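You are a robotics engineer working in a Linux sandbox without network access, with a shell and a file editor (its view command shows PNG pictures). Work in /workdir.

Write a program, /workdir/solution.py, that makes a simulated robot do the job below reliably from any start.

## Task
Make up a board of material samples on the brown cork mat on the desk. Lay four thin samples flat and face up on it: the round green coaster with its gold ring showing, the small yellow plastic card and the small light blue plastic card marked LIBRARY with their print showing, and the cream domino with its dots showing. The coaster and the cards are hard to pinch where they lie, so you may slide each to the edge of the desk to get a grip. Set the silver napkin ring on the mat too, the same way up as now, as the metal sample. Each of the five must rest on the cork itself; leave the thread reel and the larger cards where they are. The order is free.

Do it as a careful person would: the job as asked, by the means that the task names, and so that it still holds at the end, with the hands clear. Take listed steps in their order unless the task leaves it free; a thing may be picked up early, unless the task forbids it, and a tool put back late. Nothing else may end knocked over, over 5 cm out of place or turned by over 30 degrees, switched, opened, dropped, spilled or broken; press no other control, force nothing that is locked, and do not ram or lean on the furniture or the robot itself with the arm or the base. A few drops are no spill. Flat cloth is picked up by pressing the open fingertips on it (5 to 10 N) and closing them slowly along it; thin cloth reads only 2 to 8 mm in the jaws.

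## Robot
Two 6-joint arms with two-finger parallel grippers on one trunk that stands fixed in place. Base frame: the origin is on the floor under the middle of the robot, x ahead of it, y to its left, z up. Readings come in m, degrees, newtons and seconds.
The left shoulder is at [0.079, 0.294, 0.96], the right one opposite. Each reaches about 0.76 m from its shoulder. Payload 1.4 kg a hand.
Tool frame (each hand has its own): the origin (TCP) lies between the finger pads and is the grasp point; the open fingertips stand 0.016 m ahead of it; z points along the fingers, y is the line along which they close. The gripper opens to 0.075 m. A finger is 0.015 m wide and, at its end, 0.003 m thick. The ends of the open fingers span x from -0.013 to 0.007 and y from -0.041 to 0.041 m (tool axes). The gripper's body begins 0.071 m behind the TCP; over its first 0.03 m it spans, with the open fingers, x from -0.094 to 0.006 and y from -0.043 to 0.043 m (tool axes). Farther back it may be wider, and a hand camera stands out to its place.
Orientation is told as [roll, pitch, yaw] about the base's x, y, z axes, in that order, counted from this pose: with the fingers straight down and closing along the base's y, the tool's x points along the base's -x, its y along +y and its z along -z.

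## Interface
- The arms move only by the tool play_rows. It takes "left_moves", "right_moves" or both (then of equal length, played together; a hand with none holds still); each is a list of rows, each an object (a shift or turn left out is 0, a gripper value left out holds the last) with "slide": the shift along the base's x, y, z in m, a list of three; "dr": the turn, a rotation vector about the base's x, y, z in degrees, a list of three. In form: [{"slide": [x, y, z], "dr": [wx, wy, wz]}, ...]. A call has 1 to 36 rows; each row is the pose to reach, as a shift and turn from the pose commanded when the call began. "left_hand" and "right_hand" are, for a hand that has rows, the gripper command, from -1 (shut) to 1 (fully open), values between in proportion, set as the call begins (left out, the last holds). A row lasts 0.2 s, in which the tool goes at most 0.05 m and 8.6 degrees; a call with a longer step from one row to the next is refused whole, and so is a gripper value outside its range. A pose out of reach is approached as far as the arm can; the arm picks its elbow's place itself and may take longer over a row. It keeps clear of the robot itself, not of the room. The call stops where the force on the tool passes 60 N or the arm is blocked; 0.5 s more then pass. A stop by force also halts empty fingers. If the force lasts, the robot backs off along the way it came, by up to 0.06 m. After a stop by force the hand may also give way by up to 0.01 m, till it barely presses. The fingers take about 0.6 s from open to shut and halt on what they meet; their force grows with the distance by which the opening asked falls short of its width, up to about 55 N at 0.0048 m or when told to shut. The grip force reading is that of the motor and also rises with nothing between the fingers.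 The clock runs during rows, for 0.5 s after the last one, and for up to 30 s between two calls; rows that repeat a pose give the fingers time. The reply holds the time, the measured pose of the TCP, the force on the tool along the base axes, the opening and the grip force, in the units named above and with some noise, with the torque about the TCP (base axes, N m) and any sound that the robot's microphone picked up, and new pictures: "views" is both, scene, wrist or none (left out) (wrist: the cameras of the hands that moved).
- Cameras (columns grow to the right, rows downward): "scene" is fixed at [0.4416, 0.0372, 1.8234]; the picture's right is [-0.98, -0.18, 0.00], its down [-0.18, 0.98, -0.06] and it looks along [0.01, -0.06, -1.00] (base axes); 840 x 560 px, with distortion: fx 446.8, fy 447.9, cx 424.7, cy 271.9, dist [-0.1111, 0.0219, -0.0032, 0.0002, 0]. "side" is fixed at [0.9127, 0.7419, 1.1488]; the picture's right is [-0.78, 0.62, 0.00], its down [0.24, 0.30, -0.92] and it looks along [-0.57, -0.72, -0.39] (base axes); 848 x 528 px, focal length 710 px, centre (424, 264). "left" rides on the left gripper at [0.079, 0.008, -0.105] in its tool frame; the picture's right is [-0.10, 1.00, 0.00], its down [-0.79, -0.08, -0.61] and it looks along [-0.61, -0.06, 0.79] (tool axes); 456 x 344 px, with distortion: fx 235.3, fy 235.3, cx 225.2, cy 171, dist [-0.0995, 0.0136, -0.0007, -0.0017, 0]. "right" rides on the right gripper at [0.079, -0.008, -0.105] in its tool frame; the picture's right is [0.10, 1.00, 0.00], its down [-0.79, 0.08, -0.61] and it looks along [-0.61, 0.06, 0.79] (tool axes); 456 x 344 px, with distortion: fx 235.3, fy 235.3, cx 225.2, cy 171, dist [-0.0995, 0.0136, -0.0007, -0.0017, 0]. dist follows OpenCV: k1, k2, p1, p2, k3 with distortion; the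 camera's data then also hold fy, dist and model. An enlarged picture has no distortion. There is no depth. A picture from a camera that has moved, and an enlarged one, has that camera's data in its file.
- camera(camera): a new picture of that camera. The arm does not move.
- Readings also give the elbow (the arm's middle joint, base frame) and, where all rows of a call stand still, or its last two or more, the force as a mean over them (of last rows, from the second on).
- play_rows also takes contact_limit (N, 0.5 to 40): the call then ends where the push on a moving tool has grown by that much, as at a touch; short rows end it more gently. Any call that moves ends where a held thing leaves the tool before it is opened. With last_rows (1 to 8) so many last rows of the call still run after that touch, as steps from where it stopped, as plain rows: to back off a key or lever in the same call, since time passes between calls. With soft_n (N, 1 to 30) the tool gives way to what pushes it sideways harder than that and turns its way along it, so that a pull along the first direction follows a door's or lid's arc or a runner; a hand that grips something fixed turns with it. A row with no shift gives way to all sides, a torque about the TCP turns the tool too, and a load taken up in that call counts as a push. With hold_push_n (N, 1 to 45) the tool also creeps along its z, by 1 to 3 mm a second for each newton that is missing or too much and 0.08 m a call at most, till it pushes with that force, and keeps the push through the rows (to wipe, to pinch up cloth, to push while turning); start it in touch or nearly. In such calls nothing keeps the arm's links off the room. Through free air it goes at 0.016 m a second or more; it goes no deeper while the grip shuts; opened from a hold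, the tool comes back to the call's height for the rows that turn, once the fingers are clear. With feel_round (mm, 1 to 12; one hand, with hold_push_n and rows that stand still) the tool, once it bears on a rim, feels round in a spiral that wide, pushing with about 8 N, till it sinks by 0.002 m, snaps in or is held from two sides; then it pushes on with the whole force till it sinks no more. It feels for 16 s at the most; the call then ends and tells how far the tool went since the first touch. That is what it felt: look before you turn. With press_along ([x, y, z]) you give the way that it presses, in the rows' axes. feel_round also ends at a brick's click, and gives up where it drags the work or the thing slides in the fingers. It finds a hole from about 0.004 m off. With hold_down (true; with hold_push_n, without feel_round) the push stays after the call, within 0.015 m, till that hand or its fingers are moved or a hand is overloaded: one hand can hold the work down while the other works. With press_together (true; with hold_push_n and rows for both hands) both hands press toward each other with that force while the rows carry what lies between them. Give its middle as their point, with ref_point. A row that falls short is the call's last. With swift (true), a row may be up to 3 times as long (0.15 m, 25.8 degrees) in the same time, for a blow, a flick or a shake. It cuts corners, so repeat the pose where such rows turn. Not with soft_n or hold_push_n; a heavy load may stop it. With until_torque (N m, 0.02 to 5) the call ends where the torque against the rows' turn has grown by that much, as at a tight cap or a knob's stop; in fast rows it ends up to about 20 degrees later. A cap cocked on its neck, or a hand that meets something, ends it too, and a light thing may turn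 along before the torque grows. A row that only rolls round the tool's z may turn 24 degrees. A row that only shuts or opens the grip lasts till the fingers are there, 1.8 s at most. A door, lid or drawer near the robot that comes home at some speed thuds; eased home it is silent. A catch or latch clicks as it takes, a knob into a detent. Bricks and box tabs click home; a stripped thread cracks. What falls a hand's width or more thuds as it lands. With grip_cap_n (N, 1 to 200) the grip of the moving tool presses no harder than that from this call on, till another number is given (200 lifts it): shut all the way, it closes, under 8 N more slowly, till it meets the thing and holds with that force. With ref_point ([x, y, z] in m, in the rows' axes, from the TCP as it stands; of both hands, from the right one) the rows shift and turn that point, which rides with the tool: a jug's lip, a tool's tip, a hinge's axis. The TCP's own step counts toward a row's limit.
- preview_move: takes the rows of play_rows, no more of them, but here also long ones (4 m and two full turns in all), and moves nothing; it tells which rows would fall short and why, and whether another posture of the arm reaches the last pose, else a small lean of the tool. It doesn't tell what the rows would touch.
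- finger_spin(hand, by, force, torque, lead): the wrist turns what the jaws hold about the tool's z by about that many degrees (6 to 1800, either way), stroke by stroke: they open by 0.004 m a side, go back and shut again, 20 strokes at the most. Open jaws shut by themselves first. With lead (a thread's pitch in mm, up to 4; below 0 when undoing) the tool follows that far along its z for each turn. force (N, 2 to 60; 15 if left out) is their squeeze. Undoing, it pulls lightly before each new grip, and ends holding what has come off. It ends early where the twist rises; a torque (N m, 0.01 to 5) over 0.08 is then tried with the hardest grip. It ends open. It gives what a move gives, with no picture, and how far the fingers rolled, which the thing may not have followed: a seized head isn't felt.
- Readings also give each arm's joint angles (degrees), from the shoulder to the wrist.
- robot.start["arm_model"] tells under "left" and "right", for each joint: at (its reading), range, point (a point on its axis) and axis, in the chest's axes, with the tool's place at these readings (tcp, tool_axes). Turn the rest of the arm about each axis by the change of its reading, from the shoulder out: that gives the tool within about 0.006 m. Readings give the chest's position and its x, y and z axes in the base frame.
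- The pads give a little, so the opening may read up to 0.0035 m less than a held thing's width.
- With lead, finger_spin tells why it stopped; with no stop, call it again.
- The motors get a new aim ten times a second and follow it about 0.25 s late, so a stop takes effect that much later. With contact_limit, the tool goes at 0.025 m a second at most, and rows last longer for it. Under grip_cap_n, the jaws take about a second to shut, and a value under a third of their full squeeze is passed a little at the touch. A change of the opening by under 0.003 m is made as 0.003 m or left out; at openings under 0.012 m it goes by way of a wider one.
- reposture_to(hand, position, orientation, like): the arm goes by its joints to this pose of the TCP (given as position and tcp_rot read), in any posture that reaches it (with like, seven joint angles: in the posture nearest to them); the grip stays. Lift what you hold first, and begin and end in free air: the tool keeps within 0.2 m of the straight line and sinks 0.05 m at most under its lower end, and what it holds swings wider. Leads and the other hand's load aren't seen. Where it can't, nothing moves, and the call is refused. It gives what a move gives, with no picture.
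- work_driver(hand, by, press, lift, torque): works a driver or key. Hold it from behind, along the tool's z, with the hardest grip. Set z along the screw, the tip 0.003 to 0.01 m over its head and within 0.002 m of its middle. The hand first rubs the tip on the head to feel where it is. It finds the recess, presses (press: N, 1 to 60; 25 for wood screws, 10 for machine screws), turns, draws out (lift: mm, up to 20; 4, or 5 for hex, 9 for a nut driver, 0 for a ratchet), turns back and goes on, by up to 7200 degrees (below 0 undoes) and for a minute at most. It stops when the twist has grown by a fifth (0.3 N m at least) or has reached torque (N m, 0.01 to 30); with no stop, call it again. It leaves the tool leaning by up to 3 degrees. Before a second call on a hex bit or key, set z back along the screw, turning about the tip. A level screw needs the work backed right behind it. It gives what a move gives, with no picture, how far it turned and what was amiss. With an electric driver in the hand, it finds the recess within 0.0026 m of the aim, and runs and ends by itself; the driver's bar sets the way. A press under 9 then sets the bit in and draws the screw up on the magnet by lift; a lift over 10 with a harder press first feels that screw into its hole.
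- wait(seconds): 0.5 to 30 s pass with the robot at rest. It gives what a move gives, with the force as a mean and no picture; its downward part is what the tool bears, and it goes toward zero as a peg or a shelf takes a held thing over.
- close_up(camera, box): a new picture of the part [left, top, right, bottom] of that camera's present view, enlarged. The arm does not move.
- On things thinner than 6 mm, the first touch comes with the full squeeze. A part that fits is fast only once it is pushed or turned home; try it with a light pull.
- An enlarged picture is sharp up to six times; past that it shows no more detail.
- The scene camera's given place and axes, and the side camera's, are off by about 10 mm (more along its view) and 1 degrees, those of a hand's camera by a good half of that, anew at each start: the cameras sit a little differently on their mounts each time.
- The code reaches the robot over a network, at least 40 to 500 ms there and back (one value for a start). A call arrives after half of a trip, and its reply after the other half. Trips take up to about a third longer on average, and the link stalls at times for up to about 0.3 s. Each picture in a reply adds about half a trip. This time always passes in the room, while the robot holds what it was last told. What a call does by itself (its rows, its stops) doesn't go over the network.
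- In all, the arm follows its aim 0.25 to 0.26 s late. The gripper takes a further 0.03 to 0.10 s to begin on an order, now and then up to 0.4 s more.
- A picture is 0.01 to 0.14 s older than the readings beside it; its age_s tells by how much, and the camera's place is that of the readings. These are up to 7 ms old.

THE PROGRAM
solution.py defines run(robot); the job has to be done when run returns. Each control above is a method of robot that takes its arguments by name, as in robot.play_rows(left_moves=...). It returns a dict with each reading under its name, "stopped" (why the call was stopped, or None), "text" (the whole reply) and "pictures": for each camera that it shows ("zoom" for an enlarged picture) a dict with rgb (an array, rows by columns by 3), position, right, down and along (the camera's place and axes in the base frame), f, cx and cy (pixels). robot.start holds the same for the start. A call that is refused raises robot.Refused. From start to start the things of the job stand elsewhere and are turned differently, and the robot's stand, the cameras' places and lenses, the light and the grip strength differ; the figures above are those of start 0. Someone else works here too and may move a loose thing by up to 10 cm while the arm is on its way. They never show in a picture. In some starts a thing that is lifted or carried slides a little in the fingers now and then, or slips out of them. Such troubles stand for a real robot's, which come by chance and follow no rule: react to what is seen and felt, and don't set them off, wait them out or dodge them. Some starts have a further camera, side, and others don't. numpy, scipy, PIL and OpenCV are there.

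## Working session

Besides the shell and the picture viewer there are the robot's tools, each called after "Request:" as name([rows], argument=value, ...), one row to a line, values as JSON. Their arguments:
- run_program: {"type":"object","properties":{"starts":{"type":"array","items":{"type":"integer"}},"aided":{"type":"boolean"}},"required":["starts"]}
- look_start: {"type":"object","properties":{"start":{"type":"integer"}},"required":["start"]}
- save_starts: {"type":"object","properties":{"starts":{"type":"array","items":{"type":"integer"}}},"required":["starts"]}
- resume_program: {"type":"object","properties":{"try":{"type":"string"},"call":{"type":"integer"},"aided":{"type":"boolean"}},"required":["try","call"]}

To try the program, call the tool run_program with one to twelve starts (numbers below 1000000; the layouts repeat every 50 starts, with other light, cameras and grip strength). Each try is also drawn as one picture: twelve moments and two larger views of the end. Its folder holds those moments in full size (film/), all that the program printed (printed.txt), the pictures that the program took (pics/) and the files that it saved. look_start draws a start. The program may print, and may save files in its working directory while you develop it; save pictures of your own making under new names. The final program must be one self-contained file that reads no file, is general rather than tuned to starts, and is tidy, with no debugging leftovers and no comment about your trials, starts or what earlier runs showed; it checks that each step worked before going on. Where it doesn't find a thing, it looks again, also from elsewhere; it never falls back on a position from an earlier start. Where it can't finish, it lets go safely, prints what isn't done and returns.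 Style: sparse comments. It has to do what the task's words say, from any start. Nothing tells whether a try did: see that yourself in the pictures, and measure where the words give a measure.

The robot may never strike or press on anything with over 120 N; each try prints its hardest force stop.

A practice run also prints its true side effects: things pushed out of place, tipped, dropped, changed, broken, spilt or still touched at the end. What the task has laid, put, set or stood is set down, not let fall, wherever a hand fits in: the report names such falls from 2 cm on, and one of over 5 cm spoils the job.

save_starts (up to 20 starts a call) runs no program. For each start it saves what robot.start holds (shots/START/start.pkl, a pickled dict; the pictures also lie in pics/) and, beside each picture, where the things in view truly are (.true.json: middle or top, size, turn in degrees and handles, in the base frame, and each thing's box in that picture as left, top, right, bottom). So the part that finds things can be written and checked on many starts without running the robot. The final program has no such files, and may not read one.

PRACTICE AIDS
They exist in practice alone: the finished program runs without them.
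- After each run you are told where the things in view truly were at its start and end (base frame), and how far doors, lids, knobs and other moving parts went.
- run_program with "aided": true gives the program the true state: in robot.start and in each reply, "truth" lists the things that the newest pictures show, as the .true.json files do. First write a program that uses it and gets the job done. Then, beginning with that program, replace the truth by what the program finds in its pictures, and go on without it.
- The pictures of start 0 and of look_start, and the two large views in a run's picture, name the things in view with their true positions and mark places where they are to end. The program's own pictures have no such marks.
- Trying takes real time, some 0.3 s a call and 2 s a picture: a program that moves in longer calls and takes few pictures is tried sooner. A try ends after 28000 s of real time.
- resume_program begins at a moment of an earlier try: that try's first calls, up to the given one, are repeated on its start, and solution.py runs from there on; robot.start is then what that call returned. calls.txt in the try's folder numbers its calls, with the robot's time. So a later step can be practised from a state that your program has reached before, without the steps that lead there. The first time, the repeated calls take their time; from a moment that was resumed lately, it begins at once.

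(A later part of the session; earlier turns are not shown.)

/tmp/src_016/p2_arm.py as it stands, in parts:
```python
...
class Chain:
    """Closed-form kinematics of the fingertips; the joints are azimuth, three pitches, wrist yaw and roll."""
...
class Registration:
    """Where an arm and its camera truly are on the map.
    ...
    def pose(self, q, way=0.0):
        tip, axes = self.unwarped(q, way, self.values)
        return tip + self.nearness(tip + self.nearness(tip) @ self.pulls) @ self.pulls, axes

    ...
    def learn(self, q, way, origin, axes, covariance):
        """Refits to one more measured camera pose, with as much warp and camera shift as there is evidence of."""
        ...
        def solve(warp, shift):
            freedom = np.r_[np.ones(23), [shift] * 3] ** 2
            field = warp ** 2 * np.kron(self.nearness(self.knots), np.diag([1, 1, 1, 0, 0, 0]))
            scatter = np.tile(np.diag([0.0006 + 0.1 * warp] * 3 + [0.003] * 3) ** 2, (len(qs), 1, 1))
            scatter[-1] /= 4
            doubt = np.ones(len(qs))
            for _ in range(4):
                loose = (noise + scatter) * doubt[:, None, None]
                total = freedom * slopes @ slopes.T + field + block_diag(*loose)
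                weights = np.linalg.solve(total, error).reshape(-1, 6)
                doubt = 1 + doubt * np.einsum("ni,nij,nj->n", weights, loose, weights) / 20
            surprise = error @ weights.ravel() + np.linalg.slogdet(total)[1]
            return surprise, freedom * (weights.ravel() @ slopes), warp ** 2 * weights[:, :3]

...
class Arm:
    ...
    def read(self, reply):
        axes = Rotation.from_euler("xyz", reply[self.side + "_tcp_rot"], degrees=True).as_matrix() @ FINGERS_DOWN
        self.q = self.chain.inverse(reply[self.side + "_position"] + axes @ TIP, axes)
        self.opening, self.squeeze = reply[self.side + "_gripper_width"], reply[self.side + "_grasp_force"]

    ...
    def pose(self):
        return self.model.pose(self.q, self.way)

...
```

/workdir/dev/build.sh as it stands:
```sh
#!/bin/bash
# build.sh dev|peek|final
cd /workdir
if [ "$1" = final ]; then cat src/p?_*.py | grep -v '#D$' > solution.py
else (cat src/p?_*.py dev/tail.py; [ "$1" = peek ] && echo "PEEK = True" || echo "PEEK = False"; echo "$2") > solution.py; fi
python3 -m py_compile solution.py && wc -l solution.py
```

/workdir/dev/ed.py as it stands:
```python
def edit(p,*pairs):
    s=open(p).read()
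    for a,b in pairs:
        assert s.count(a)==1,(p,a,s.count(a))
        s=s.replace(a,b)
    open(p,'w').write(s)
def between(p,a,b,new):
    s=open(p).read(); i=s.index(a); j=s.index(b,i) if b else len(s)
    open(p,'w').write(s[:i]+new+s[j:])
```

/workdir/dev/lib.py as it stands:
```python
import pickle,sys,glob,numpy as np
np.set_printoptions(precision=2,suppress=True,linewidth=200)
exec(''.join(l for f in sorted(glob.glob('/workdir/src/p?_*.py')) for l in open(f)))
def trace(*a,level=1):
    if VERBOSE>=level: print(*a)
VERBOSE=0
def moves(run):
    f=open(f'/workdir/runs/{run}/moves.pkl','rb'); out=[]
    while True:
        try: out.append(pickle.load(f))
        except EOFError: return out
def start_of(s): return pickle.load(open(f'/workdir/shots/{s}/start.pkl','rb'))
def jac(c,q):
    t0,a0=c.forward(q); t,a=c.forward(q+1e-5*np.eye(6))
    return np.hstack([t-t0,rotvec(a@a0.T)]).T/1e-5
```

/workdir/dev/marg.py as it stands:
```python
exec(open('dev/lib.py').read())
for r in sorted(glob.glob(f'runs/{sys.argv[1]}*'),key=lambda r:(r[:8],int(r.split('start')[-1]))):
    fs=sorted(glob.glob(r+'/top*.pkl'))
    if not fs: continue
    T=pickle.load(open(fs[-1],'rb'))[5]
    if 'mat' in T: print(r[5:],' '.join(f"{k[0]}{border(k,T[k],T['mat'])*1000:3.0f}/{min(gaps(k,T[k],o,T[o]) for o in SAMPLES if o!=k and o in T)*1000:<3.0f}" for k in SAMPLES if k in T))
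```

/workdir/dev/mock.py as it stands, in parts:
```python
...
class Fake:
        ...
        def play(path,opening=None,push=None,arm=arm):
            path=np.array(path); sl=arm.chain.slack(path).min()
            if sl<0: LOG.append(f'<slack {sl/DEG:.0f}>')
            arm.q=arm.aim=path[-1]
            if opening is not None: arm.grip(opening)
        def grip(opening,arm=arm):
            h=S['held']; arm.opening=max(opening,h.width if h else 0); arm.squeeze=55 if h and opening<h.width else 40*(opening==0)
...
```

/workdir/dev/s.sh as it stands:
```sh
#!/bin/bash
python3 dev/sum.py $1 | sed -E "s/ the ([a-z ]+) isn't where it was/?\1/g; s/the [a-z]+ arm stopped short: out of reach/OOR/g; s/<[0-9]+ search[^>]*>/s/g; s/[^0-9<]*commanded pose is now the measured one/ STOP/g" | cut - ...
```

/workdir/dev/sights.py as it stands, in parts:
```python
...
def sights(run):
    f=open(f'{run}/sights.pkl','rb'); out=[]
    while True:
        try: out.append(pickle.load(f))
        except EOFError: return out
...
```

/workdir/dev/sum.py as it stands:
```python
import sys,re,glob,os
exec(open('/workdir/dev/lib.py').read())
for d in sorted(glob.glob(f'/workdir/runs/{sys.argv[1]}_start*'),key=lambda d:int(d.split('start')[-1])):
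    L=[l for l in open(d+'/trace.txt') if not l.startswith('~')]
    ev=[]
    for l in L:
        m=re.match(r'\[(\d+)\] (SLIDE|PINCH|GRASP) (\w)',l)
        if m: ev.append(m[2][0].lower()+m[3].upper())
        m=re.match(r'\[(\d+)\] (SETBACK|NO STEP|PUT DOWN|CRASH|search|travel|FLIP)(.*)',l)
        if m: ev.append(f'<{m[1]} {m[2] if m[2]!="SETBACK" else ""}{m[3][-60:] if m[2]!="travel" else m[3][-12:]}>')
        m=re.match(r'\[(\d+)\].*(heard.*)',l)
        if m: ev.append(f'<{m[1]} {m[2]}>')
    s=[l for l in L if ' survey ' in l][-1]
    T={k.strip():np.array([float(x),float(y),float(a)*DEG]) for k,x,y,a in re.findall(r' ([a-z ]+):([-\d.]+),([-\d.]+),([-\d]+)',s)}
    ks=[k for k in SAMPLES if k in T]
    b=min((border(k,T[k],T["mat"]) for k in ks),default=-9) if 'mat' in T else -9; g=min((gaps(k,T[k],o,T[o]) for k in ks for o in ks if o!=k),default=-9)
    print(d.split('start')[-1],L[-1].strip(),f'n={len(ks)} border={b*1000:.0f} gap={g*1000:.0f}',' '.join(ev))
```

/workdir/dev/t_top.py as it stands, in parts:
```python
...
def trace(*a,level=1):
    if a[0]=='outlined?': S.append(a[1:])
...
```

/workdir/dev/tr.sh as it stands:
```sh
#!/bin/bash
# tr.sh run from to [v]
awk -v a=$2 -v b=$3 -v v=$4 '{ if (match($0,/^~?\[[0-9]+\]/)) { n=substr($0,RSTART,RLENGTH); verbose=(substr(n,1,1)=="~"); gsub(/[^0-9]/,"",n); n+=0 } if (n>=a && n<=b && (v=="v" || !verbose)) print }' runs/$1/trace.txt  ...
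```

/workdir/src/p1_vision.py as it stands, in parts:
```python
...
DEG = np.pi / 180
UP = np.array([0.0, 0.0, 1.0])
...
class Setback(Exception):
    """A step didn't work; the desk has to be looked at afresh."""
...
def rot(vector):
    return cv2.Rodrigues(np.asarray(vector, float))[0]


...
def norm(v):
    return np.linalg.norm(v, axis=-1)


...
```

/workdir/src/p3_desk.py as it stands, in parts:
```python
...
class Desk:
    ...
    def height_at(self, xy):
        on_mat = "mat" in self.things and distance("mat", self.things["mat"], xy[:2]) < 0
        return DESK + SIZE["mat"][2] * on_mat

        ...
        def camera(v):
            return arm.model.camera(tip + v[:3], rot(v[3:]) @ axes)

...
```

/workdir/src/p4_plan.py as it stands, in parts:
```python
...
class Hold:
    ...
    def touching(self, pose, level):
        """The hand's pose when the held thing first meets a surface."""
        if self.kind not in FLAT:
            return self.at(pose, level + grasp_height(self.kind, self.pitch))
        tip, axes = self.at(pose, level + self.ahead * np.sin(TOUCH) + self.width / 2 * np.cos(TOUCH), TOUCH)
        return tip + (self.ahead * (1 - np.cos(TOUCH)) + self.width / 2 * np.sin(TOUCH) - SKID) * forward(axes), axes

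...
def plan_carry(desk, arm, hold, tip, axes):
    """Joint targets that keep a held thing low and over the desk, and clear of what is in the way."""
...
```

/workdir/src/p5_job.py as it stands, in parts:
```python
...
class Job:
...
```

```bash
cd /workdir && grep -h -A14 "GRASP ring" runs/01[467]*/trace.txt | grep -h "grasped" | awk '{printf "%s ",$3}'; for r in runs/01[467]*; do grep -v "^~" $r/trace.txt | grep -A14 "GRASP ring" | grep grasped | awk '{printf "%s ",$3}'; done; echo; cat > dev/x_s.py <<'E'
exec(open('dev/sights.py').read())
for r in sum((sorted(glob.glob(f'runs/{a}*')) for a in sys.argv[1:]),[]):
    S=sights(r); T=open(r+'/trace.txt').read(); reg=[int(x) for x in re.findall(r'\[(\d+)\] registered',T)]
    st=start_of(int(r.split('start')[-1])%50)
    for side in('left','right'):
        m=None; out=[]
        for s in S:
            if s['side']!=side: continue
            if m is None: m=Registration(Chain(st,side),s['mount'])
            m.mount=s['mount']; sure=s['n']<reg[-1]
            if (abs(s['fun'])<1).mean()<=0.7: continue
            cam=m.camera(s['tip']+s['x'][:3],rot(s['x'][3:])@s['axes'],s['values']); C=np.linalg.inv(s['info']+np.eye(6))
            before=m.pose(s['q'],s['way'])[0]
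            m.learn(s['q'],s['way'],*cam,C)
            if not sure and norm(s['x'][:3])>0.005:
                print(r[5:],side,s['n'],[o[0][0] for o in s['outlines']],'x',s['x'][:3]*1000,'sd',np.sqrt(np.diag(C))[:3]*1000,'learnt',(m.pose(s['q'],s['way'])[0]-s['tip'])*1000,'elbow %.0f'%(s['q'][2]/DEG))
E
python3 dev/x_s.py 016 017
```

```text
0.0437 0.0435 0.0436 0.0432 0.0418 0.0425 0.0415 0.0429 0.0408 0.04 0.0407 0.0416 0.044 0.0426 0.0405 0.044 0.043 0.0434 0.0435 0.0437 0.0432 0.0432 0.0437 0.041 0.0429 0.0406 0.0418 0.0429 
016_start11 right 124 ['y'] x [-6.    3.   -2.03] sd [1.55 1.55 1.71] learnt [-4.02  2.16 -3.42] elbow 126
016_start36 right 57 ['m', 'c'] x [10.71  1.56  4.67] sd [3.07 0.99 1.31] learnt [9.88 0.91 4.65] elbow 68
016_start36 right 91 ['m'] x [4.05 2.98 0.49] sd [ 9.89  8.07 20.8 ] learnt [4.13 2.99 0.25] elbow 65
016_start36 right 132 ['y'] x [4.17 3.55 0.13] sd [2.66 1.16 1.37] learnt [4.11 3.54 0.13] elbow 96
016_start36 right 150 ['y'] x [-21.91   1.59   1.43] sd [1.61 1.76 1.42] learnt [-18.38   1.24  -0.21] elbow 105
016_start36 right 158 ['y'] x [-23.06   1.97   2.3 ] sd [1.47 1.55 1.32] learnt [-20.22   1.72   0.84] elbow 105
017_start28 left 218 ['m', 'c', 'b'] x [ 2.49 -4.67 -4.42] sd [0.52 0.33 0.2 ] learnt [ 2.15 -4.65 -4.16] elbow 17
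017_start31 right 121 ['c', 'y'] x [-10.57   2.89  -0.97] sd [1.07 0.8  0.87] learnt [-5.89  1.95 -3.44] elbow 119
017_start31 right 133 ['m'] x [ 4.29 -0.15  3.83] sd [1.98 4.55 2.56] learnt [ 3.98 -0.16  3.53] elbow 122
017_start32 left 254 ['m', 'b'] x [-3.29  3.66  3.14] sd [6.22 5.07 5.16] learnt [0.1  0.24 0.09] elbow 60
017_start32 right 88 ['m', 'c'] x [13.34 -5.89 -4.56] sd [0.96 0.72 0.78] learnt [-0.09 -1.21  0.09] elbow 87
017_start32 right 97 ['m', 'c'] x [14.4  -5.59 -4.19] sd [0.75 0.62 0.66] learnt [12.58 -5.76 -4.32] elbow 87
017_start32 right 240 ['m', 'c', 'y', 'b'] x [ 9.2  -3.59 -4.48] sd [0.11 0.73 0.3 ] learnt [ 8.28 -3.48 -3.75] elbow 14
017_start35 left 245 ['m', 'y', 'b'] x [-5.41 -0.99 -3.37] sd [0.33 0.17 0.35] learnt [-4.74 -0.87 -2.55] elbow 19
017_start37 left 206 ['m', 'b'] x [-5.34  6.83  4.36] sd [6.89 2.31 4.98] learnt [0.05 1.39 0.33] elbow 67
017_start37 right 121 ['y'] x [-6.73 -0.45 -3.21] sd [1.18 1.17 0.96] learnt [-5.06 -0.62 -3.42] elbow 112
017_start38 left 228 ['m', 'y', 'b'] x [-8.27 -8.87 -4.31] sd [0.22 0.12 0.21] learnt [-0.64 -0.76 -0.57] elbow 17
017_start38 right 74 ['m', 'c'] x [-9.1  -6.49  3.47] sd [1.09 1.02 0.88] learnt [-7.19 -6.73  2.45] elbow 114
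017_start38 right 86 ['m'] x [6.31 3.43 1.46] sd [2.18 0.29 1.1 ] learnt [6.17 3.38 1.48] elbow 77
017_start38 right 120 ['y'] x [4.61 2.33 0.23] sd [0.64 0.52 0.39] learnt [4.51 2.2  0.2 ] elbow 56
017_start39 left 213 ['m', 'c', 'b'] x [ 4.9  -4.31 -3.76] sd [0.77 0.16 0.49] learnt [ 0.13 -0.68 -0.8 ] elbow 33
017_start70 right 79 ['m', 'c'] x [ 7.61 -0.8  -0.08] sd [2.56 1.27 1.44] learnt [0.57 0.4  0.54] elbow 109
```

```bash
cd /workdir && cat > /tmp/e.py <<'E'
exec(open('dev/ed.py').read())
edit('src/p2_arm.py',
('''                doubt = 1 + doubt * np.einsum("ni,nij,nj->n", weights, loose, weights) / 20
''','''                doubt[:-1] = (1 + doubt * np.einsum("ni,nij,nj->n", weights, loose, weights) / 20)[:-1]
'''))
E
python3 /tmp/e.py; sed -i "s/'elbow %.0f'%(s\['q'\]\[2\]\/DEG))/'q',(s['q']\/DEG).round(),s['way'].round(),s['x'][3:]\/DEG)/; s/'sd',np.sqrt(np.diag(C))\[:3\]\*1000,//" dev/x_s.py; python3 dev/x_s.py 017
```

```text
017_start28 left 218 ['m', 'c', 'b'] x [ 2.49 -4.67 -4.42] learnt [ 2.18 -4.68 -4.21] q [-23. -14.  17.  61.   4.  -9.] [-1.  1. -1.  1.  1. -1.] [-0.27  0.47 -0.08]
017_start31 right 121 ['c', 'y'] x [-10.57   2.89  -0.97] learnt [-6.74  2.12 -3.08] q [-75. -50. 119.  -4.  77.  21.] [-1.  1.  1. -1.  1.  1.] [ 0.16  0.74 -0.34]
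017_start31 right 133 ['m'] x [ 4.29 -0.15  3.83] learnt [ 3.98 -0.17  3.54] q [ 32. -53. 122. -42. -15.  98.] [ 1.  1. -1.  1. -1.  1.] [-0.02 -0.45  0.22]
017_start32 left 254 ['m', 'b'] x [-3.29  3.66  3.14] learnt [0.1  0.25 0.1 ] q [  9. -43.  60.  47.  -2.   2.] [-1.  1. -1. -1. -1. -1.] [-0.13 -0.05  0.01]
017_start32 right 88 ['m', 'c'] x [13.34 -5.89 -4.56] learnt [11.52 -5.96 -4.47] q [ 63. -38.  87.  50. -80.   9.] [ 1.  1. -1. -1. -1.  1.] [ 0.43  0.34 -0.53]
017_start32 right 97 ['m', 'c'] x [14.4  -5.59 -4.19] learnt [12.67 -5.75 -4.3 ] q [ 63. -37.  87.  50. -80.   9.] [ 1.  1. -1. -1. -1.  1.] [ 0.6   0.54 -0.7 ]
017_start32 right 240 ['m', 'c', 'y', 'b'] x [ 9.2  -3.59 -4.48] learnt [ 8.46 -3.61 -3.78] q [ 54. -14.  14.  66.  -5.  12.] [ 1.  1. -1.  1.  1. -1.] [ 0.43  0.06 -0.53]
017_start35 left 245 ['m', 'y', 'b'] x [-5.41 -0.99 -3.37] learnt [-4.91 -0.91 -2.69] q [-12. -16.  19.  55.  -1.  -1.] [-1.  1. -1.  1.  1. -1.] [-0.06  0.76 -0.33]
017_start37 left 206 ['m', 'b'] x [-5.34  6.83  4.36] learnt [-0.1   1.62  0.43] q [  1. -46.  67.  42.   1.  -0.] [-1.  1. -1. -1.  1. -1.] [-0.24  0.42  0.04]
017_start37 right 121 ['y'] x [-6.73 -0.45 -3.21] learnt [-5.12 -0.62 -3.41] q [-65. -46. 112.   9.  80.  16.] [-1.  1.  1. -1.  1.  1.] [-0.01  0.04 -0.63]
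017_start38 left 228 ['m', 'y', 'b'] x [-8.27 -8.87 -4.31] learnt [-7.95 -8.16 -4.58] q [-15. -15.  17.  58.   0.  -1.] [-1.  1. -1.  1.  1. -1.] [ 0.01  0.62 -0.95]
017_start38 right 74 ['m', 'c'] x [-9.1  -6.49  3.47] learnt [-7.31 -6.72  2.53] q [ 53. -50. 114.   5. -77. -14.] [ 1.  1.  1. -1. -1. -1.] [-0.29  0.37 -0.41]
017_start38 right 86 ['m'] x [6.31 3.43 1.46] learnt [6.17 3.38 1.48] q [ 39. -34.  77. -14. -25. -71.] [-1.  1. -1.  1.  1. -1.] [ 0.14 -0.08  0.27]
017_start38 right 120 ['y'] x [4.61 2.33 0.23] learnt [4.52 2.2  0.2 ] q [-28. -40.  56.  68.  22. -89.] [ 1.  1. -1. -1.  1. -1.] [ 0.19 -0.01  0.29]
017_start39 left 213 ['m', 'c', 'b'] x [ 4.9  -4.31 -3.76] learnt [ 3.32 -3.64 -3.53] q [-24. -21.  33.  55.   2.   1.] [-1.  1. -1.  1.  1. -1.] [ 0.09  0.32 -0.5 ]
017_start70 right 79 ['m', 'c'] x [ 7.61 -0.8  -0.08] learnt [0.87 0.51 0.68] q [ 58. -42. 109. -13. -77. -46.] [ 1.  1.  1. -1. -1. -1.] [ 0.16  0.74 -0.03]
```

```bash
cd /workdir && cat dev/x_slip.py | head -30; echo ----; cat dev/x_nudge.py | head -30; grep -l "left the tool" runs/*/trace.txt | wc -l; grep -h "left the tool" runs/01[467]*/trace.txt | cut -c1-260 | head -5; grep -h "carries?" runs/01[67]*/trace.txt | head -20
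```

```text
def _true(name, side=-1):
    return np.array([x["centre"] for x in _S["truth"] if x["name"] == name and x["centre"][1] * side > 0][0])
def _work(self):
    desk, arm = self.desk, self.arms[1]
    for a in self.arms: self.park(a)
    desk.survey(); self.register(arm)
    for kind, name in (("coaster", "coaster"), ("yellow card", "expired card")):
        home = desk.things[kind].copy()
        arm.view(); desk.enlarged(home[:2], 0.2); shift = home[:2] - _true(name)[:2]
        for force, step, pitch, roll, opening in TESTS:
            pose = _true(name)[:2] + shift
            sign = 1 if pose[0] < home[0] else -1
            axes = attitude(10 * DEG, pitch * DEG, roll * DEG)
            tip = point(pose, DESK + SIZE[kind][2] + 0.004 * np.cos(pitch * DEG) + 0.0015)
            self.travel(arm, arm.model.joints(tip + 0.03 * UP, axes), opening)
            arm.reach(tip + 0.006 * UP, axes, within=0.003); arm.line(tip, axes, step=0.004)
            down = -force * UP
            arm.line(tip - 0.0001 * UP, axes, start=(tip, axes), push=down)
            arm.view()
            a, b = arm.pose[0], _true(name)
            d = np.array([sign, 0, 0.0])
            arm.line(tip + 0.04 * d, axes, step=step, start=(tip, axes), push=down + 0.3 * force * d)
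            trace("TEST", kind, force, step, pitch, roll, opening, "finger", (arm.pose[0] - a) * 1000, "slip", (arm.pose[0] - a - _true(name) + b)[:2] * 1000, "z", (a - tip)[2] * 1000)
            arm.line(arm.pose[0] + 0.02 * UP, axes)
TESTS = [(3.5, .008, 70, 0, 0), (3.5, .008, 70, 0, 0), (1.5, .008, 70, 0, 0), (1.5, .008, 70, 0, 0), (8, .008, 70, 0, 0), (8, .008, 70, 0, 0), (3.5, .003, 70, 0, 0), (3.5, .003, 70, 0, 0),
         (3.5, .02, 70, 0, 0), (3.5, .02, 70, 0, 0), (3.5, .008, 88, 0, 0), (3.5, .008, 88, 0, 0), (3.5, .008, 55, 0, 0), (3.5, .008, 55, 0, 0), (3.5, .008, 70, 0, .03), (3.5, .008, 70, 0, .03),
         (3.5, .008, 70, 90, 0), (3.5, .008, 70, 90, 0)]
Job.work = _work
----
_w = Job.work
def _work(self):
    global SAMPLES
    SAMPLES = FLAT
    _w(self)
    desk = self.desk
    for kind in ("yellow card", "coaster", "blue card"):
        try:
            pose = desk.things[kind]
            ends = pose + point(0.02 * heading(np.arange(12) * 30 * DEG), 0.0)
            room = np.min([border(kind, ends, o) + 0.01 if n == "mat" else gaps(kind, ends, n, o) for n, o in desk.things.items() if n != kind], 0)
            stops = [pose, ends[room.argmax()]]
            for arm in self.arms_for(kind):
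                press, anchor = plan_press(desk, arm, kind, stops), plan_anchor(desk, self.other(arm), stops)
                if press and anchor:
                    self.slide(arm, stops, press, anchor); break
                trace("NO STEP", kind, bool(press), bool(anchor))
        except Setback as e: trace("SETBACK", e)
        self.look()
Job.work = _work
1
[213] carries? 52.4 43.9 None
```

```bash
cd /workdir && cat > dev/x_drop.py <<'E'
_dropped = set()
def _carry(self, arm, hold, pose):
    tip, axes = hold.touching(pose, self.desk.height_at(pose))
    path = plan_carry(self.desk, arm, hold, tip + 0.013 * UP, axes)
    if hold.kind in _dropped:
        return arm.play(path)
    _dropped.add(hold.kind)
    R = np.random.default_rng(int(abs(tip[0]) * 1e7))
    k = int(len(path) * R.uniform(0.2, 0.75))
    arm.play(path[:k])
    if R.random() < 0.2:
        trace("SETBACK forced put-down"); raise Setback("forced")
    trace("SETBACK forced drop", k, len(path))
    with suppress(Slipped): arm.grip(0.07)
    with suppress(Slipped): arm.play(path[k:k + 5])
    with suppress(Slipped): arm.grip(0)
    if len(path) > k + 5: arm.play(path[k + 5:])
Job.carry = _carry
E
python3 dev/mock.py 20; dev/build.sh dev "$(cat dev/x_drop.py)"
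```

```text
017_start70 [] rC pC rY pY rB pB gD gR 11s
1861 solution.py
```

Request:
run_program(starts=[26,51,52,53], aided=true)

```text
start 26: the program ran to its end; ended at 769 s after 422 calls; force stops 0; side effects: none; picture: runs/018_start26/film.png
truly, at the start (base frame, m): coaster middle [0.535, -0.236, 0.746], turned -40.0 degrees; cork mat middle [0.586, 0.054, 0.747], turned -180.0 degrees; expired card middle [0.58, -0.356, 0.744], turned -28.0 degrees; expired card middle [0.664, 0.236, 0.744], turned 158.0 degrees; domino middle [0.675, -0.101, 0.747], turned 76.0 degrees; napkin ring middle [0.603, 0.405, 0.757], turned 111.0 degrees
truly, at the end (base frame, m): coaster middle [0.534, 0.025, 0.753], turned -35.0 degrees; cork mat middle [0.594, 0.055, 0.747], turned 179.0 degrees; expired card middle [0.632, 0.009, 0.751], turned -73.0 degrees; expired card middle [0.68, 0.096, 0.751], turned 82.0 degrees; domino middle [0.563, 0.109, 0.754], turned 137.0 degrees; napkin ring middle [0.495, 0.119, 0.764], turned 140.0 degrees
truly, parts that move: label printer power button slides from 0 (shut) to 2 (open) mm: -0 at the start, -0 to -0 on the way, -0 at the end; label printer z key slides from 0 (shut) to 2 (open) mm: -0 at the start, -0 to -0 on the way, -0 at the end; label printer x key slides from 0 (shut) to 2 (open) mm: -0 at the start, -0 to -0 on the way, -0 at the end; battery tester test button slides from 0 (shut) to 2 (open) mm: -0 at the start, -0 to -0 on the way, -0 at the end; label printer clear button slides from 0 (shut) to 2 (open) mm: -0 at the start, -0 to -0 on the way, -0 at the end; label printer c key slides from 0 (shut) to 2 (open) mm: -0 at the start, -0 to -0 on the way, -0 at the end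; label printer v key slides from 0 (shut) to 2 (open) mm: -0 at the start, -0 to -0 on the way, -0 at the end; label printer print button slides from 0 (shut) to 2 (open) mm: -0 at the start, -0 to -0 on the way, -0 at the end
Looking again: the blue card isn't where it was.
Looking again: the mat isn't where it was.

start 51: the program ran to its end; ended at 767 s after 409 calls; force stops 0; side effects: none; picture: runs/018_start51/film.png
truly, at the start (base frame, m): coaster middle [0.513, -0.153, 0.731], turned 146.0 degrees; cork mat middle [0.542, 0.214, 0.731], turned 15.0 degrees; expired card middle [0.465, -0.301, 0.728], turned -91.0 degrees; expired card middle [0.474, 0.425, 0.728], turned 75.0 degrees; domino middle [0.65, -0.103, 0.732], turned -70.0 degrees; napkin ring middle [0.65, 0.441, 0.742], turned 151.0 degrees; rechargeable battery middle [0.727, 0.313, 0.752], turned -92.0 degrees; rechargeable battery middle [0.73, 0.363, 0.752], turned -92.0 degrees; thread reel middle [0.627, -0.273, 0.75], turned 178.0 degrees
truly, at the end (base frame, m): coaster middle [0.493, 0.244, 0.738], turned -118.0 degrees; cork mat middle [0.546, 0.215, 0.731], turned 13.0 degrees; expired card middle [0.541, 0.164, 0.735], turned 21.0 degrees; expired card middle [0.613, 0.268, 0.735], turned 103.0 degrees; domino middle [0.454, 0.145, 0.739], turned -77.0 degrees; napkin ring middle [0.639, 0.181, 0.749], turned 121.0 degrees
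truly, parts that move: label printer power button slides from 0 (shut) to 2 (open) mm: -0 at the start, -0 to -0 on the way, -0 at the end; label printer z key slides from 0 (shut) to 2 (open) mm: -0 at the start, -0 to -0 on the way, -0 at the end; label printer clear button slides from 0 (shut) to 2 (open) mm: -0 at the start, -0 to -0 on the way, -0 at the end; label printer x key slides from 0 (shut) to 2 (open) mm: -0 at the start, -0 to -0 on the way, -0 at the end; label printer c key slides from 0 (shut) to 2 (open) mm: -0 at the start, -0 to -0 on the way, -0 at the end; label printer v key slides from 0 (shut) to 2 (open) mm: -0 at the start, -0 to -0 on the way, -0 at the end; label printer a key slides from 0 (shut) to 2 (open) mm: -0 at the start, -0 to -0 on the way, -0 at the end; label printer s key slides from 0 (shut) to 2 (open) mm: -0 at the start, -0 to -0 on the way, -0 at the end
Looking again: forced.
Looking again: forced.
Looking again: forced.

start 52: the program ran to its end; ended at 635 s after 319 calls; force stops 0; side effects: none; picture: runs/018_start52/film.png
truly, at the start (base frame, m): coaster middle [0.493, -0.178, 0.735], turned 120.0 degrees; cork mat middle [0.517, 0.129, 0.736], turned -92.0 degrees; expired card middle [0.531, -0.376, 0.733], turned -180.0 degrees; expired card middle [0.496, 0.378, 0.733], turned -71.0 degrees; domino middle [0.61, -0.075, 0.736], turned -82.0 degrees; napkin ring middle [0.68, 0.293, 0.746], turned -107.0 degrees; thread reel middle [0.616, -0.27, 0.755], turned 176.0 degrees; lesson bill middle [0.693, -0.577, 0.733], turned -100.0 degrees; recipe card middle [0.697, -0.387, 0.733], turned -91.0 degrees
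truly, at the end (base frame, m): coaster middle [0.515, 0.04, 0.742], turned 138.0 degrees; cork mat middle [0.522, 0.109, 0.736], turned -89.0 degrees; expired card middle [0.539, 0.133, 0.74], turned 173.0 degrees; expired card middle [0.555, 0.198, 0.74], turned 1.0 degrees; domino middle [0.464, 0.117, 0.743], turned -87.0 degrees; napkin ring middle [0.462, 0.199, 0.753], turned -118.0 degrees
truly, parts that move: label printer power button slides from 0 (shut) to 2 (open) mm: -0 at the start, -0 to -0 on the way, -0 at the end; battery tester test button slides from 0 (shut) to 2 (open) mm: -0 at the start, -0 to -0 on the way, -0 at the end; label printer clear button slides from 0 (shut) to 2 (open) mm: -0 at the start, -0 to -0 on the way, -0 at the end; label printer z key slides from 0 (shut) to 2 (open) mm: -0 at the start, -0 to -0 on the way, -0 at the end; label printer x key slides from 0 (shut) to 2 (open) mm: -0 at the start, -0 to -0 on the way, -0 at the end; label printer c key slides from 0 (shut) to 2 (open) mm: -0 at the start, -0 to -0 on the way, -0 at the end; label printer v key slides from 0 (shut) to 2 (open) mm: -0 at the start, -0 to -0 on the way, -0 at the end; label printer a key slides from 0 (shut) to 2 (open) mm: -0 at the start, -0 to -0 on the way, -0 at the end
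Looking again: the domino isn't where it was.

start 53: the program ran to its end; ended at 592 s after 340 calls; force stops 0; side effects: none; picture: runs/018_start53/film.png
truly, at the start (base frame, m): coaster middle [0.478, -0.221, 0.733], turned 108.0 degrees; cork mat middle [0.578, 0.041, 0.733], turned -98.0 degrees; expired card middle [0.495, -0.472, 0.73], turned -38.0 degrees; expired card middle [0.554, 0.296, 0.73], turned 110.0 degrees; domino middle [0.644, -0.299, 0.734], turned 160.0 degrees; napkin ring middle [0.636, 0.274, 0.744], turned 53.0 degrees; thread reel middle [0.638, -0.356, 0.752], turned 175.0 degrees
truly, at the end (base frame, m): coaster middle [0.619, 0.051, 0.74], turned 137.0 degrees; cork mat middle [0.584, 0.064, 0.733], turned -97.0 degrees; expired card middle [0.559, 0.15, 0.737], turned -15.0 degrees; expired card middle [0.518, -0.004, 0.737], turned 88.0 degrees; domino middle [0.608, -0.036, 0.741], turned 174.0 degrees; napkin ring middle [0.645, 0.142, 0.751], turned -23.0 degrees
truly, parts that move: label printer power button slides from 0 (shut) to 2 (open) mm: -0 at the start, -0 to -0 on the way, -0 at the end; battery tester test button slides from 0 (shut) to 2 (open) mm: -0 at the start, -0 to -0 on the way, -0 at the end; laminator power switch turns from 0 (shut) to 20 (open) degrees: -0 at the start, -0 to -0 on the way, -0 at the end; label printer clear button slides from 0 (shut) to 2 (open) mm: -0 at the start, -0 to -0 on the way, -0 at the end; label printer z key slides from 0 (shut) to 2 (open) mm: -0 at the start, -0 to -0 on the way, -0 at the end; label printer x key slides from 0 (shut) to 2 (open) mm: -0 at the start, -0 to -0 on the way, -0 at the end; label printer c key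 slides from 0 (shut) to 2 (open) mm: -0 at the start, -0 to -0 on the way, -0 at the end; label printer v key slides from 0 (shut) to 2 (open) mm: -0 at the start, -0 to -0 on the way, -0 at the end
Looking again: the coaster isn't where it was.
Looking again: the coaster isn't where it was.
```

```bash
cd /workdir && dev/s.sh 018 | sed 's/forced drop/FD/g'; python3 dev/marg.py 018; for s in 26 51 52 53; do echo $s $(grep "TRUE cork" runs/018_start$s/trace.txt | sed -E 's/ +TRUE cork mat//; s/, 0\.7[0-9]+\)/)/; s/\.0 0$//'); done
```

```text
26 [422] cpu 58.49 n=5 border=-0 gap=1 sC pC <88  FD 18 60> sY sY pY <159  FD 18 41> sY sY sB <232 ?blue card> sB pB <272  FD 27 54> sD gD <319  FD 27 42> gR <345  FD 13 27> gR sY <389 ?mat> sY
51 [409] cpu 65.73 n=5 border=7 gap=17 sC pC <91  forced put-down> <91 PUT DOWN [ 0.4805 -0.0723  0.2489]> <97  forced> sC pC sY pY <177  forced put-down> <177 PUT DOWN [ 0.49 -0.04  2.43]> <184  forced> sY pY sB pB <263  forced put-down> <263 PUT DOWN [0.52 0.42 1.65]> <269  forced> sB pB gD <325  FD 20 27> gD gR <371  FD 13 23> gR
52 [319] cpu 48.39 n=5 border=12 gap=7 sC pC <87  FD 13 37> sY pY <141  FD 38 76> sB pB <191  FD 37 67> gD <221  FD 12 23> gD <242 ?domino> gD gR <279  FD 10 30> gR
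53 [340] cpu 56.91 n=5 border=6 gap=20 sC pC <75 ?coaster> pC <91  FD 15 32> sC pC <129 ?coaster> sY pY <162  FD 9 47> sB pB <207  FD 20 52> gD <234  FD 12 22> gD gR <278  FD 4 15> gR pC
018_start26 c 17/13  y -0/2   b  8/2   d 15/20  r  8/20 
018_start51 c  7/16  y 14/16  b 16/26  d 12/32  r 17/26 
018_start52 c 12/18  y 31/7   b 14/7   d 24/18  r 13/28 
018_start53 c 10/20  y 13/20  b  6/27  d 21/28  r 22/20 
26 [1] (0.586, 0.054) -180 [328] (0.594, 0.055) 179
51 [1] (0.542, 0.214) 15 [333] (0.542, 0.215) 15 [334] (0.542, 0.22) 14 [354] (0.546, 0.221) 14 [380] (0.549, 0.215) 13 [395] (0.546, 0.215) 13
52 [1] (0.517, 0.129) -92 [230] (0.52, 0.121) -91 [261] (0.52, 0.123) -92 [288] (0.522, 0.108) -89 [310] (0.522, 0.109) -89
53 [1] (0.578, 0.041) -98 [243] (0.579, 0.051) -98 [262] (0.58, 0.052) -97 [287] (0.584, 0.064) -97
```

```bash
cd /workdir && ls runs/018_start26/map*; dev/tr.sh 018_start26 160 230 | grep -v "follow\|reached\|sight\|there" | cut -c1-200 | head -50; dev/tr.sh 018_start26 386 422 | grep -v "reached" | cut -c1-200 | head -40; python3 -c "
import cv2,glob
import numpy as np
fs=sorted(glob.glob('runs/018_start26/map*'))
fs=[f for f in fs if 170<int(f[-7:-4])<235]+fs[-2:]
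cv2.imwrite('view/m.png',np.hstack([cv2.imread(f)[150:480,540:820] for f in fs]))"
```

```text
runs/018_start26/map008.jpg
runs/018_start26/map034.jpg
runs/018_start26/map061.jpg
runs/018_start26/map080.jpg
runs/018_start26/map111.jpg
runs/018_start26/map132.jpg
runs/018_start26/map151.jpg
runs/018_start26/map178.jpg
runs/018_start26/map202.jpg
runs/018_start26/map226.jpg
runs/018_start26/map240.jpg
runs/018_start26/map263.jpg
runs/018_start26/map294.jpg
runs/018_start26/map310.jpg
runs/018_start26/map337.jpg
runs/018_start26/map365.jpg
runs/018_start26/map387.jpg
runs/018_start26/map396.jpg
runs/018_start26/map422.jpg
[160] TRUE expired card (0.569, -0.226, 0.75) -16.0 8
[161] TRUE expired card (0.588, -0.174, 0.755) -72.0 24
[162] TRUE expired card (0.607, -0.172, 0.784) -73.0 24
[163] TRUE expired card (0.665, -0.031, 0.793) -60.0 30
[165] SET yellow card [0.64 0.01 3.15] 54.0 [ 19.91 -29.25 72.56 -11.45 12.18 86.08]
[166] TRUE expired card (0.665, -0.03, 0.79) -60.0 30
[167] TRUE expired card (0.665, -0.03, 0.782) -60.0 30
[168] TRUE expired card (0.666, -0.027, 0.751) -74.0 0
[169] lowered [0.6885 0.1921 0.7463]
[178] survey [0.9998 0.0214] 0.4726 mat:0.584,0.057,179 blue card:0.664,0.238,157 domino:0.671,-0.099,-105 ring:0.605,0.407,0 reel:0.699,-0.244,0 coaster:0.525,0.027,45 yellow card:0.662,-0.026,-75
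[178] SLIDE yellow card right [ 0.6622 -0.0256 0.6602 0.0244] [ 40. 40. -90.] -1.64 0.0
[183] pressed [ 1.17 -0.26 -0.1 ]
[188] pressed [-1.43 -1.46 -2.61]
[190] TRUE expired card (0.666, -0.023, 0.751) -74.0 0
[191] slid [-1.67 1.4 -3.01] now [ 1.73 -46.93] 0.2534 slip 40.45
[202] survey [0.9998 0.0214] 0.4726 mat:0.584,0.057,179 blue card:0.664,0.238,157 domino:0.671,-0.099,-105 ring:0.605,0.407,0 reel:0.699,-0.244,0 coaster:0.525,0.027,90 yellow card:0.663,-0.022,105
[202] SLIDE yellow card right [ 0.663 -0.0218 0.661 0.0242] [ 40. 40. -90.] -1.65 0.0
[207] pressed [-1.05 0.2 0.19]
[212] pressed [-1.06 -1.46 -2.65]
[214] TRUE expired card (0.667, -0.021, 0.751) -74.0 0
[215] slid [-3.34 3.08 -2.99] now [ 1.22 -44.45] 0.1659 slip 39.77
[226] survey [0.9998 0.0214] 0.4726 mat:0.584,0.057,179 blue card:0.664,0.238,157 domino:0.671,-0.099,-105 ring:0.605,0.407,0 reel:0.697,-0.244,0 coaster:0.526,0.027,45 yellow card:0.664,-0.020,106
[226] SLIDE blue card left [0.664 0.2376 0.487 0.2188] [10.24 45. 0. ] 0.628 0.057
[229] TRUE expired card (0.695, 0.3, 0.744) 158.0 0
[387] survey [0.9998 0.0214] 0.4726 mat:0.592,0.058,179 reel:0.699,-0.244,0 coaster:0.532,0.029,90 yellow card:0.668,-0.019,105 blue card:0.678,0.097,82 domino:0.561,0.113,-45 ring:0.493,0.123,0
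[387] SLIDE yellow card right [ 0.6682 -0.0194 0.6222 0.0146] [10. 45. 90.] -1.62 0.0
[389] sight left [('mat', 74, 0.82), ('coaster', 31, 0.58), ('blue card', 49, 0.94)] [ 2.04 0.82 -0.16] [-0.1816 0.4272 -0.0319]
[389] follow mat 74 0.7297 [29.1 -1.27 -0.16 -0.04]
[389] there? mat [29.1 -1.27]
[389] SETBACK the mat isn't where it was
[396] survey [0.9998 0.0214] 0.4726 mat:0.591,0.058,179 reel:0.699,-0.244,0 coaster:0.532,0.029,90 yellow card:0.668,-0.019,105 blue card:0.678,0.097,82 domino:0.561,0.113,-45 ring:0.493,0.123,0
[396] SLIDE yellow card right [ 0.6681 -0.0194 0.6221 0.0146] [10. 45. 90.] -1.62 0.0
[398] sight left [('mat', 67, 0.88), ('coaster', 33, 0.7), ('blue card', 45, 0.93)] [1.52 0.89 1.27] [ 0.0845 0.6972 -0.088 ]
[398] follow mat 67 0.9104 [ 1.01 -0.43 -0.12 0.18]
[398] there? mat [ 1.01 -0.43]
[401] pressed [-2.02 1.06 -1.1 ]
[402] TRUE expired card (0.672, -0.021, 0.751) -75.0 0
[403] sight right [('mat', 51, 0.98), ('coaster', 19, 1.0), ('blue card', 16, 1.0)] [ 0.3 1.02 -1.52] [-0.1864 0.0134 0.12 ]
[403] follow yellow card 72 1.0 [ 1.51 -0.79 -0.21 -0.33]
[403] there? yellow card [ 1.51 -0.79]
[404] TRUE expired card (0.68, 0.096, 0.751) 82.0 0
[406] pressed [-0.87 -1.71 -2.49]
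[407] follow yellow card 63 0.9841 [ 1.45 -2.56 0.27 -0.79]
[407] there? yellow card [ 1.45 -2.56]
[408] TRUE expired card (0.644, -0.003, 0.751) -74.0 0
[409] follow yellow card 56 1.0 [10.53 -3.85 1.64 -1.24]
[409] slid [ 1.88 -7.74 -2.66] now [ 18.84 -16.35] 1.64 slip 11.22
[410] TRUE expired card (0.632, 0.008, 0.751) -73.0 0
[411] TRUE expired card (0.632, 0.009, 0.751) -73.0 0
[411] follow yellow card 44 0.9773 [14.89 -5.71 0.5 -1.56]
[411] slid [ 2.18 -7.25 -2.53] now [ 8.4 -4.6] 2.14 slip 15.95
[422] survey [0.9998 0.0214] 0.4726 mat:0.592,0.058,179 reel:0.699,-0.244,0 coaster:0.532,0.029,45 yellow card:0.629,0.011,106 blue card:0.678,0.097,81 domino:0.561,0.113,-45 ring:0.493,0.123,0
[422] cpu 58.49
```

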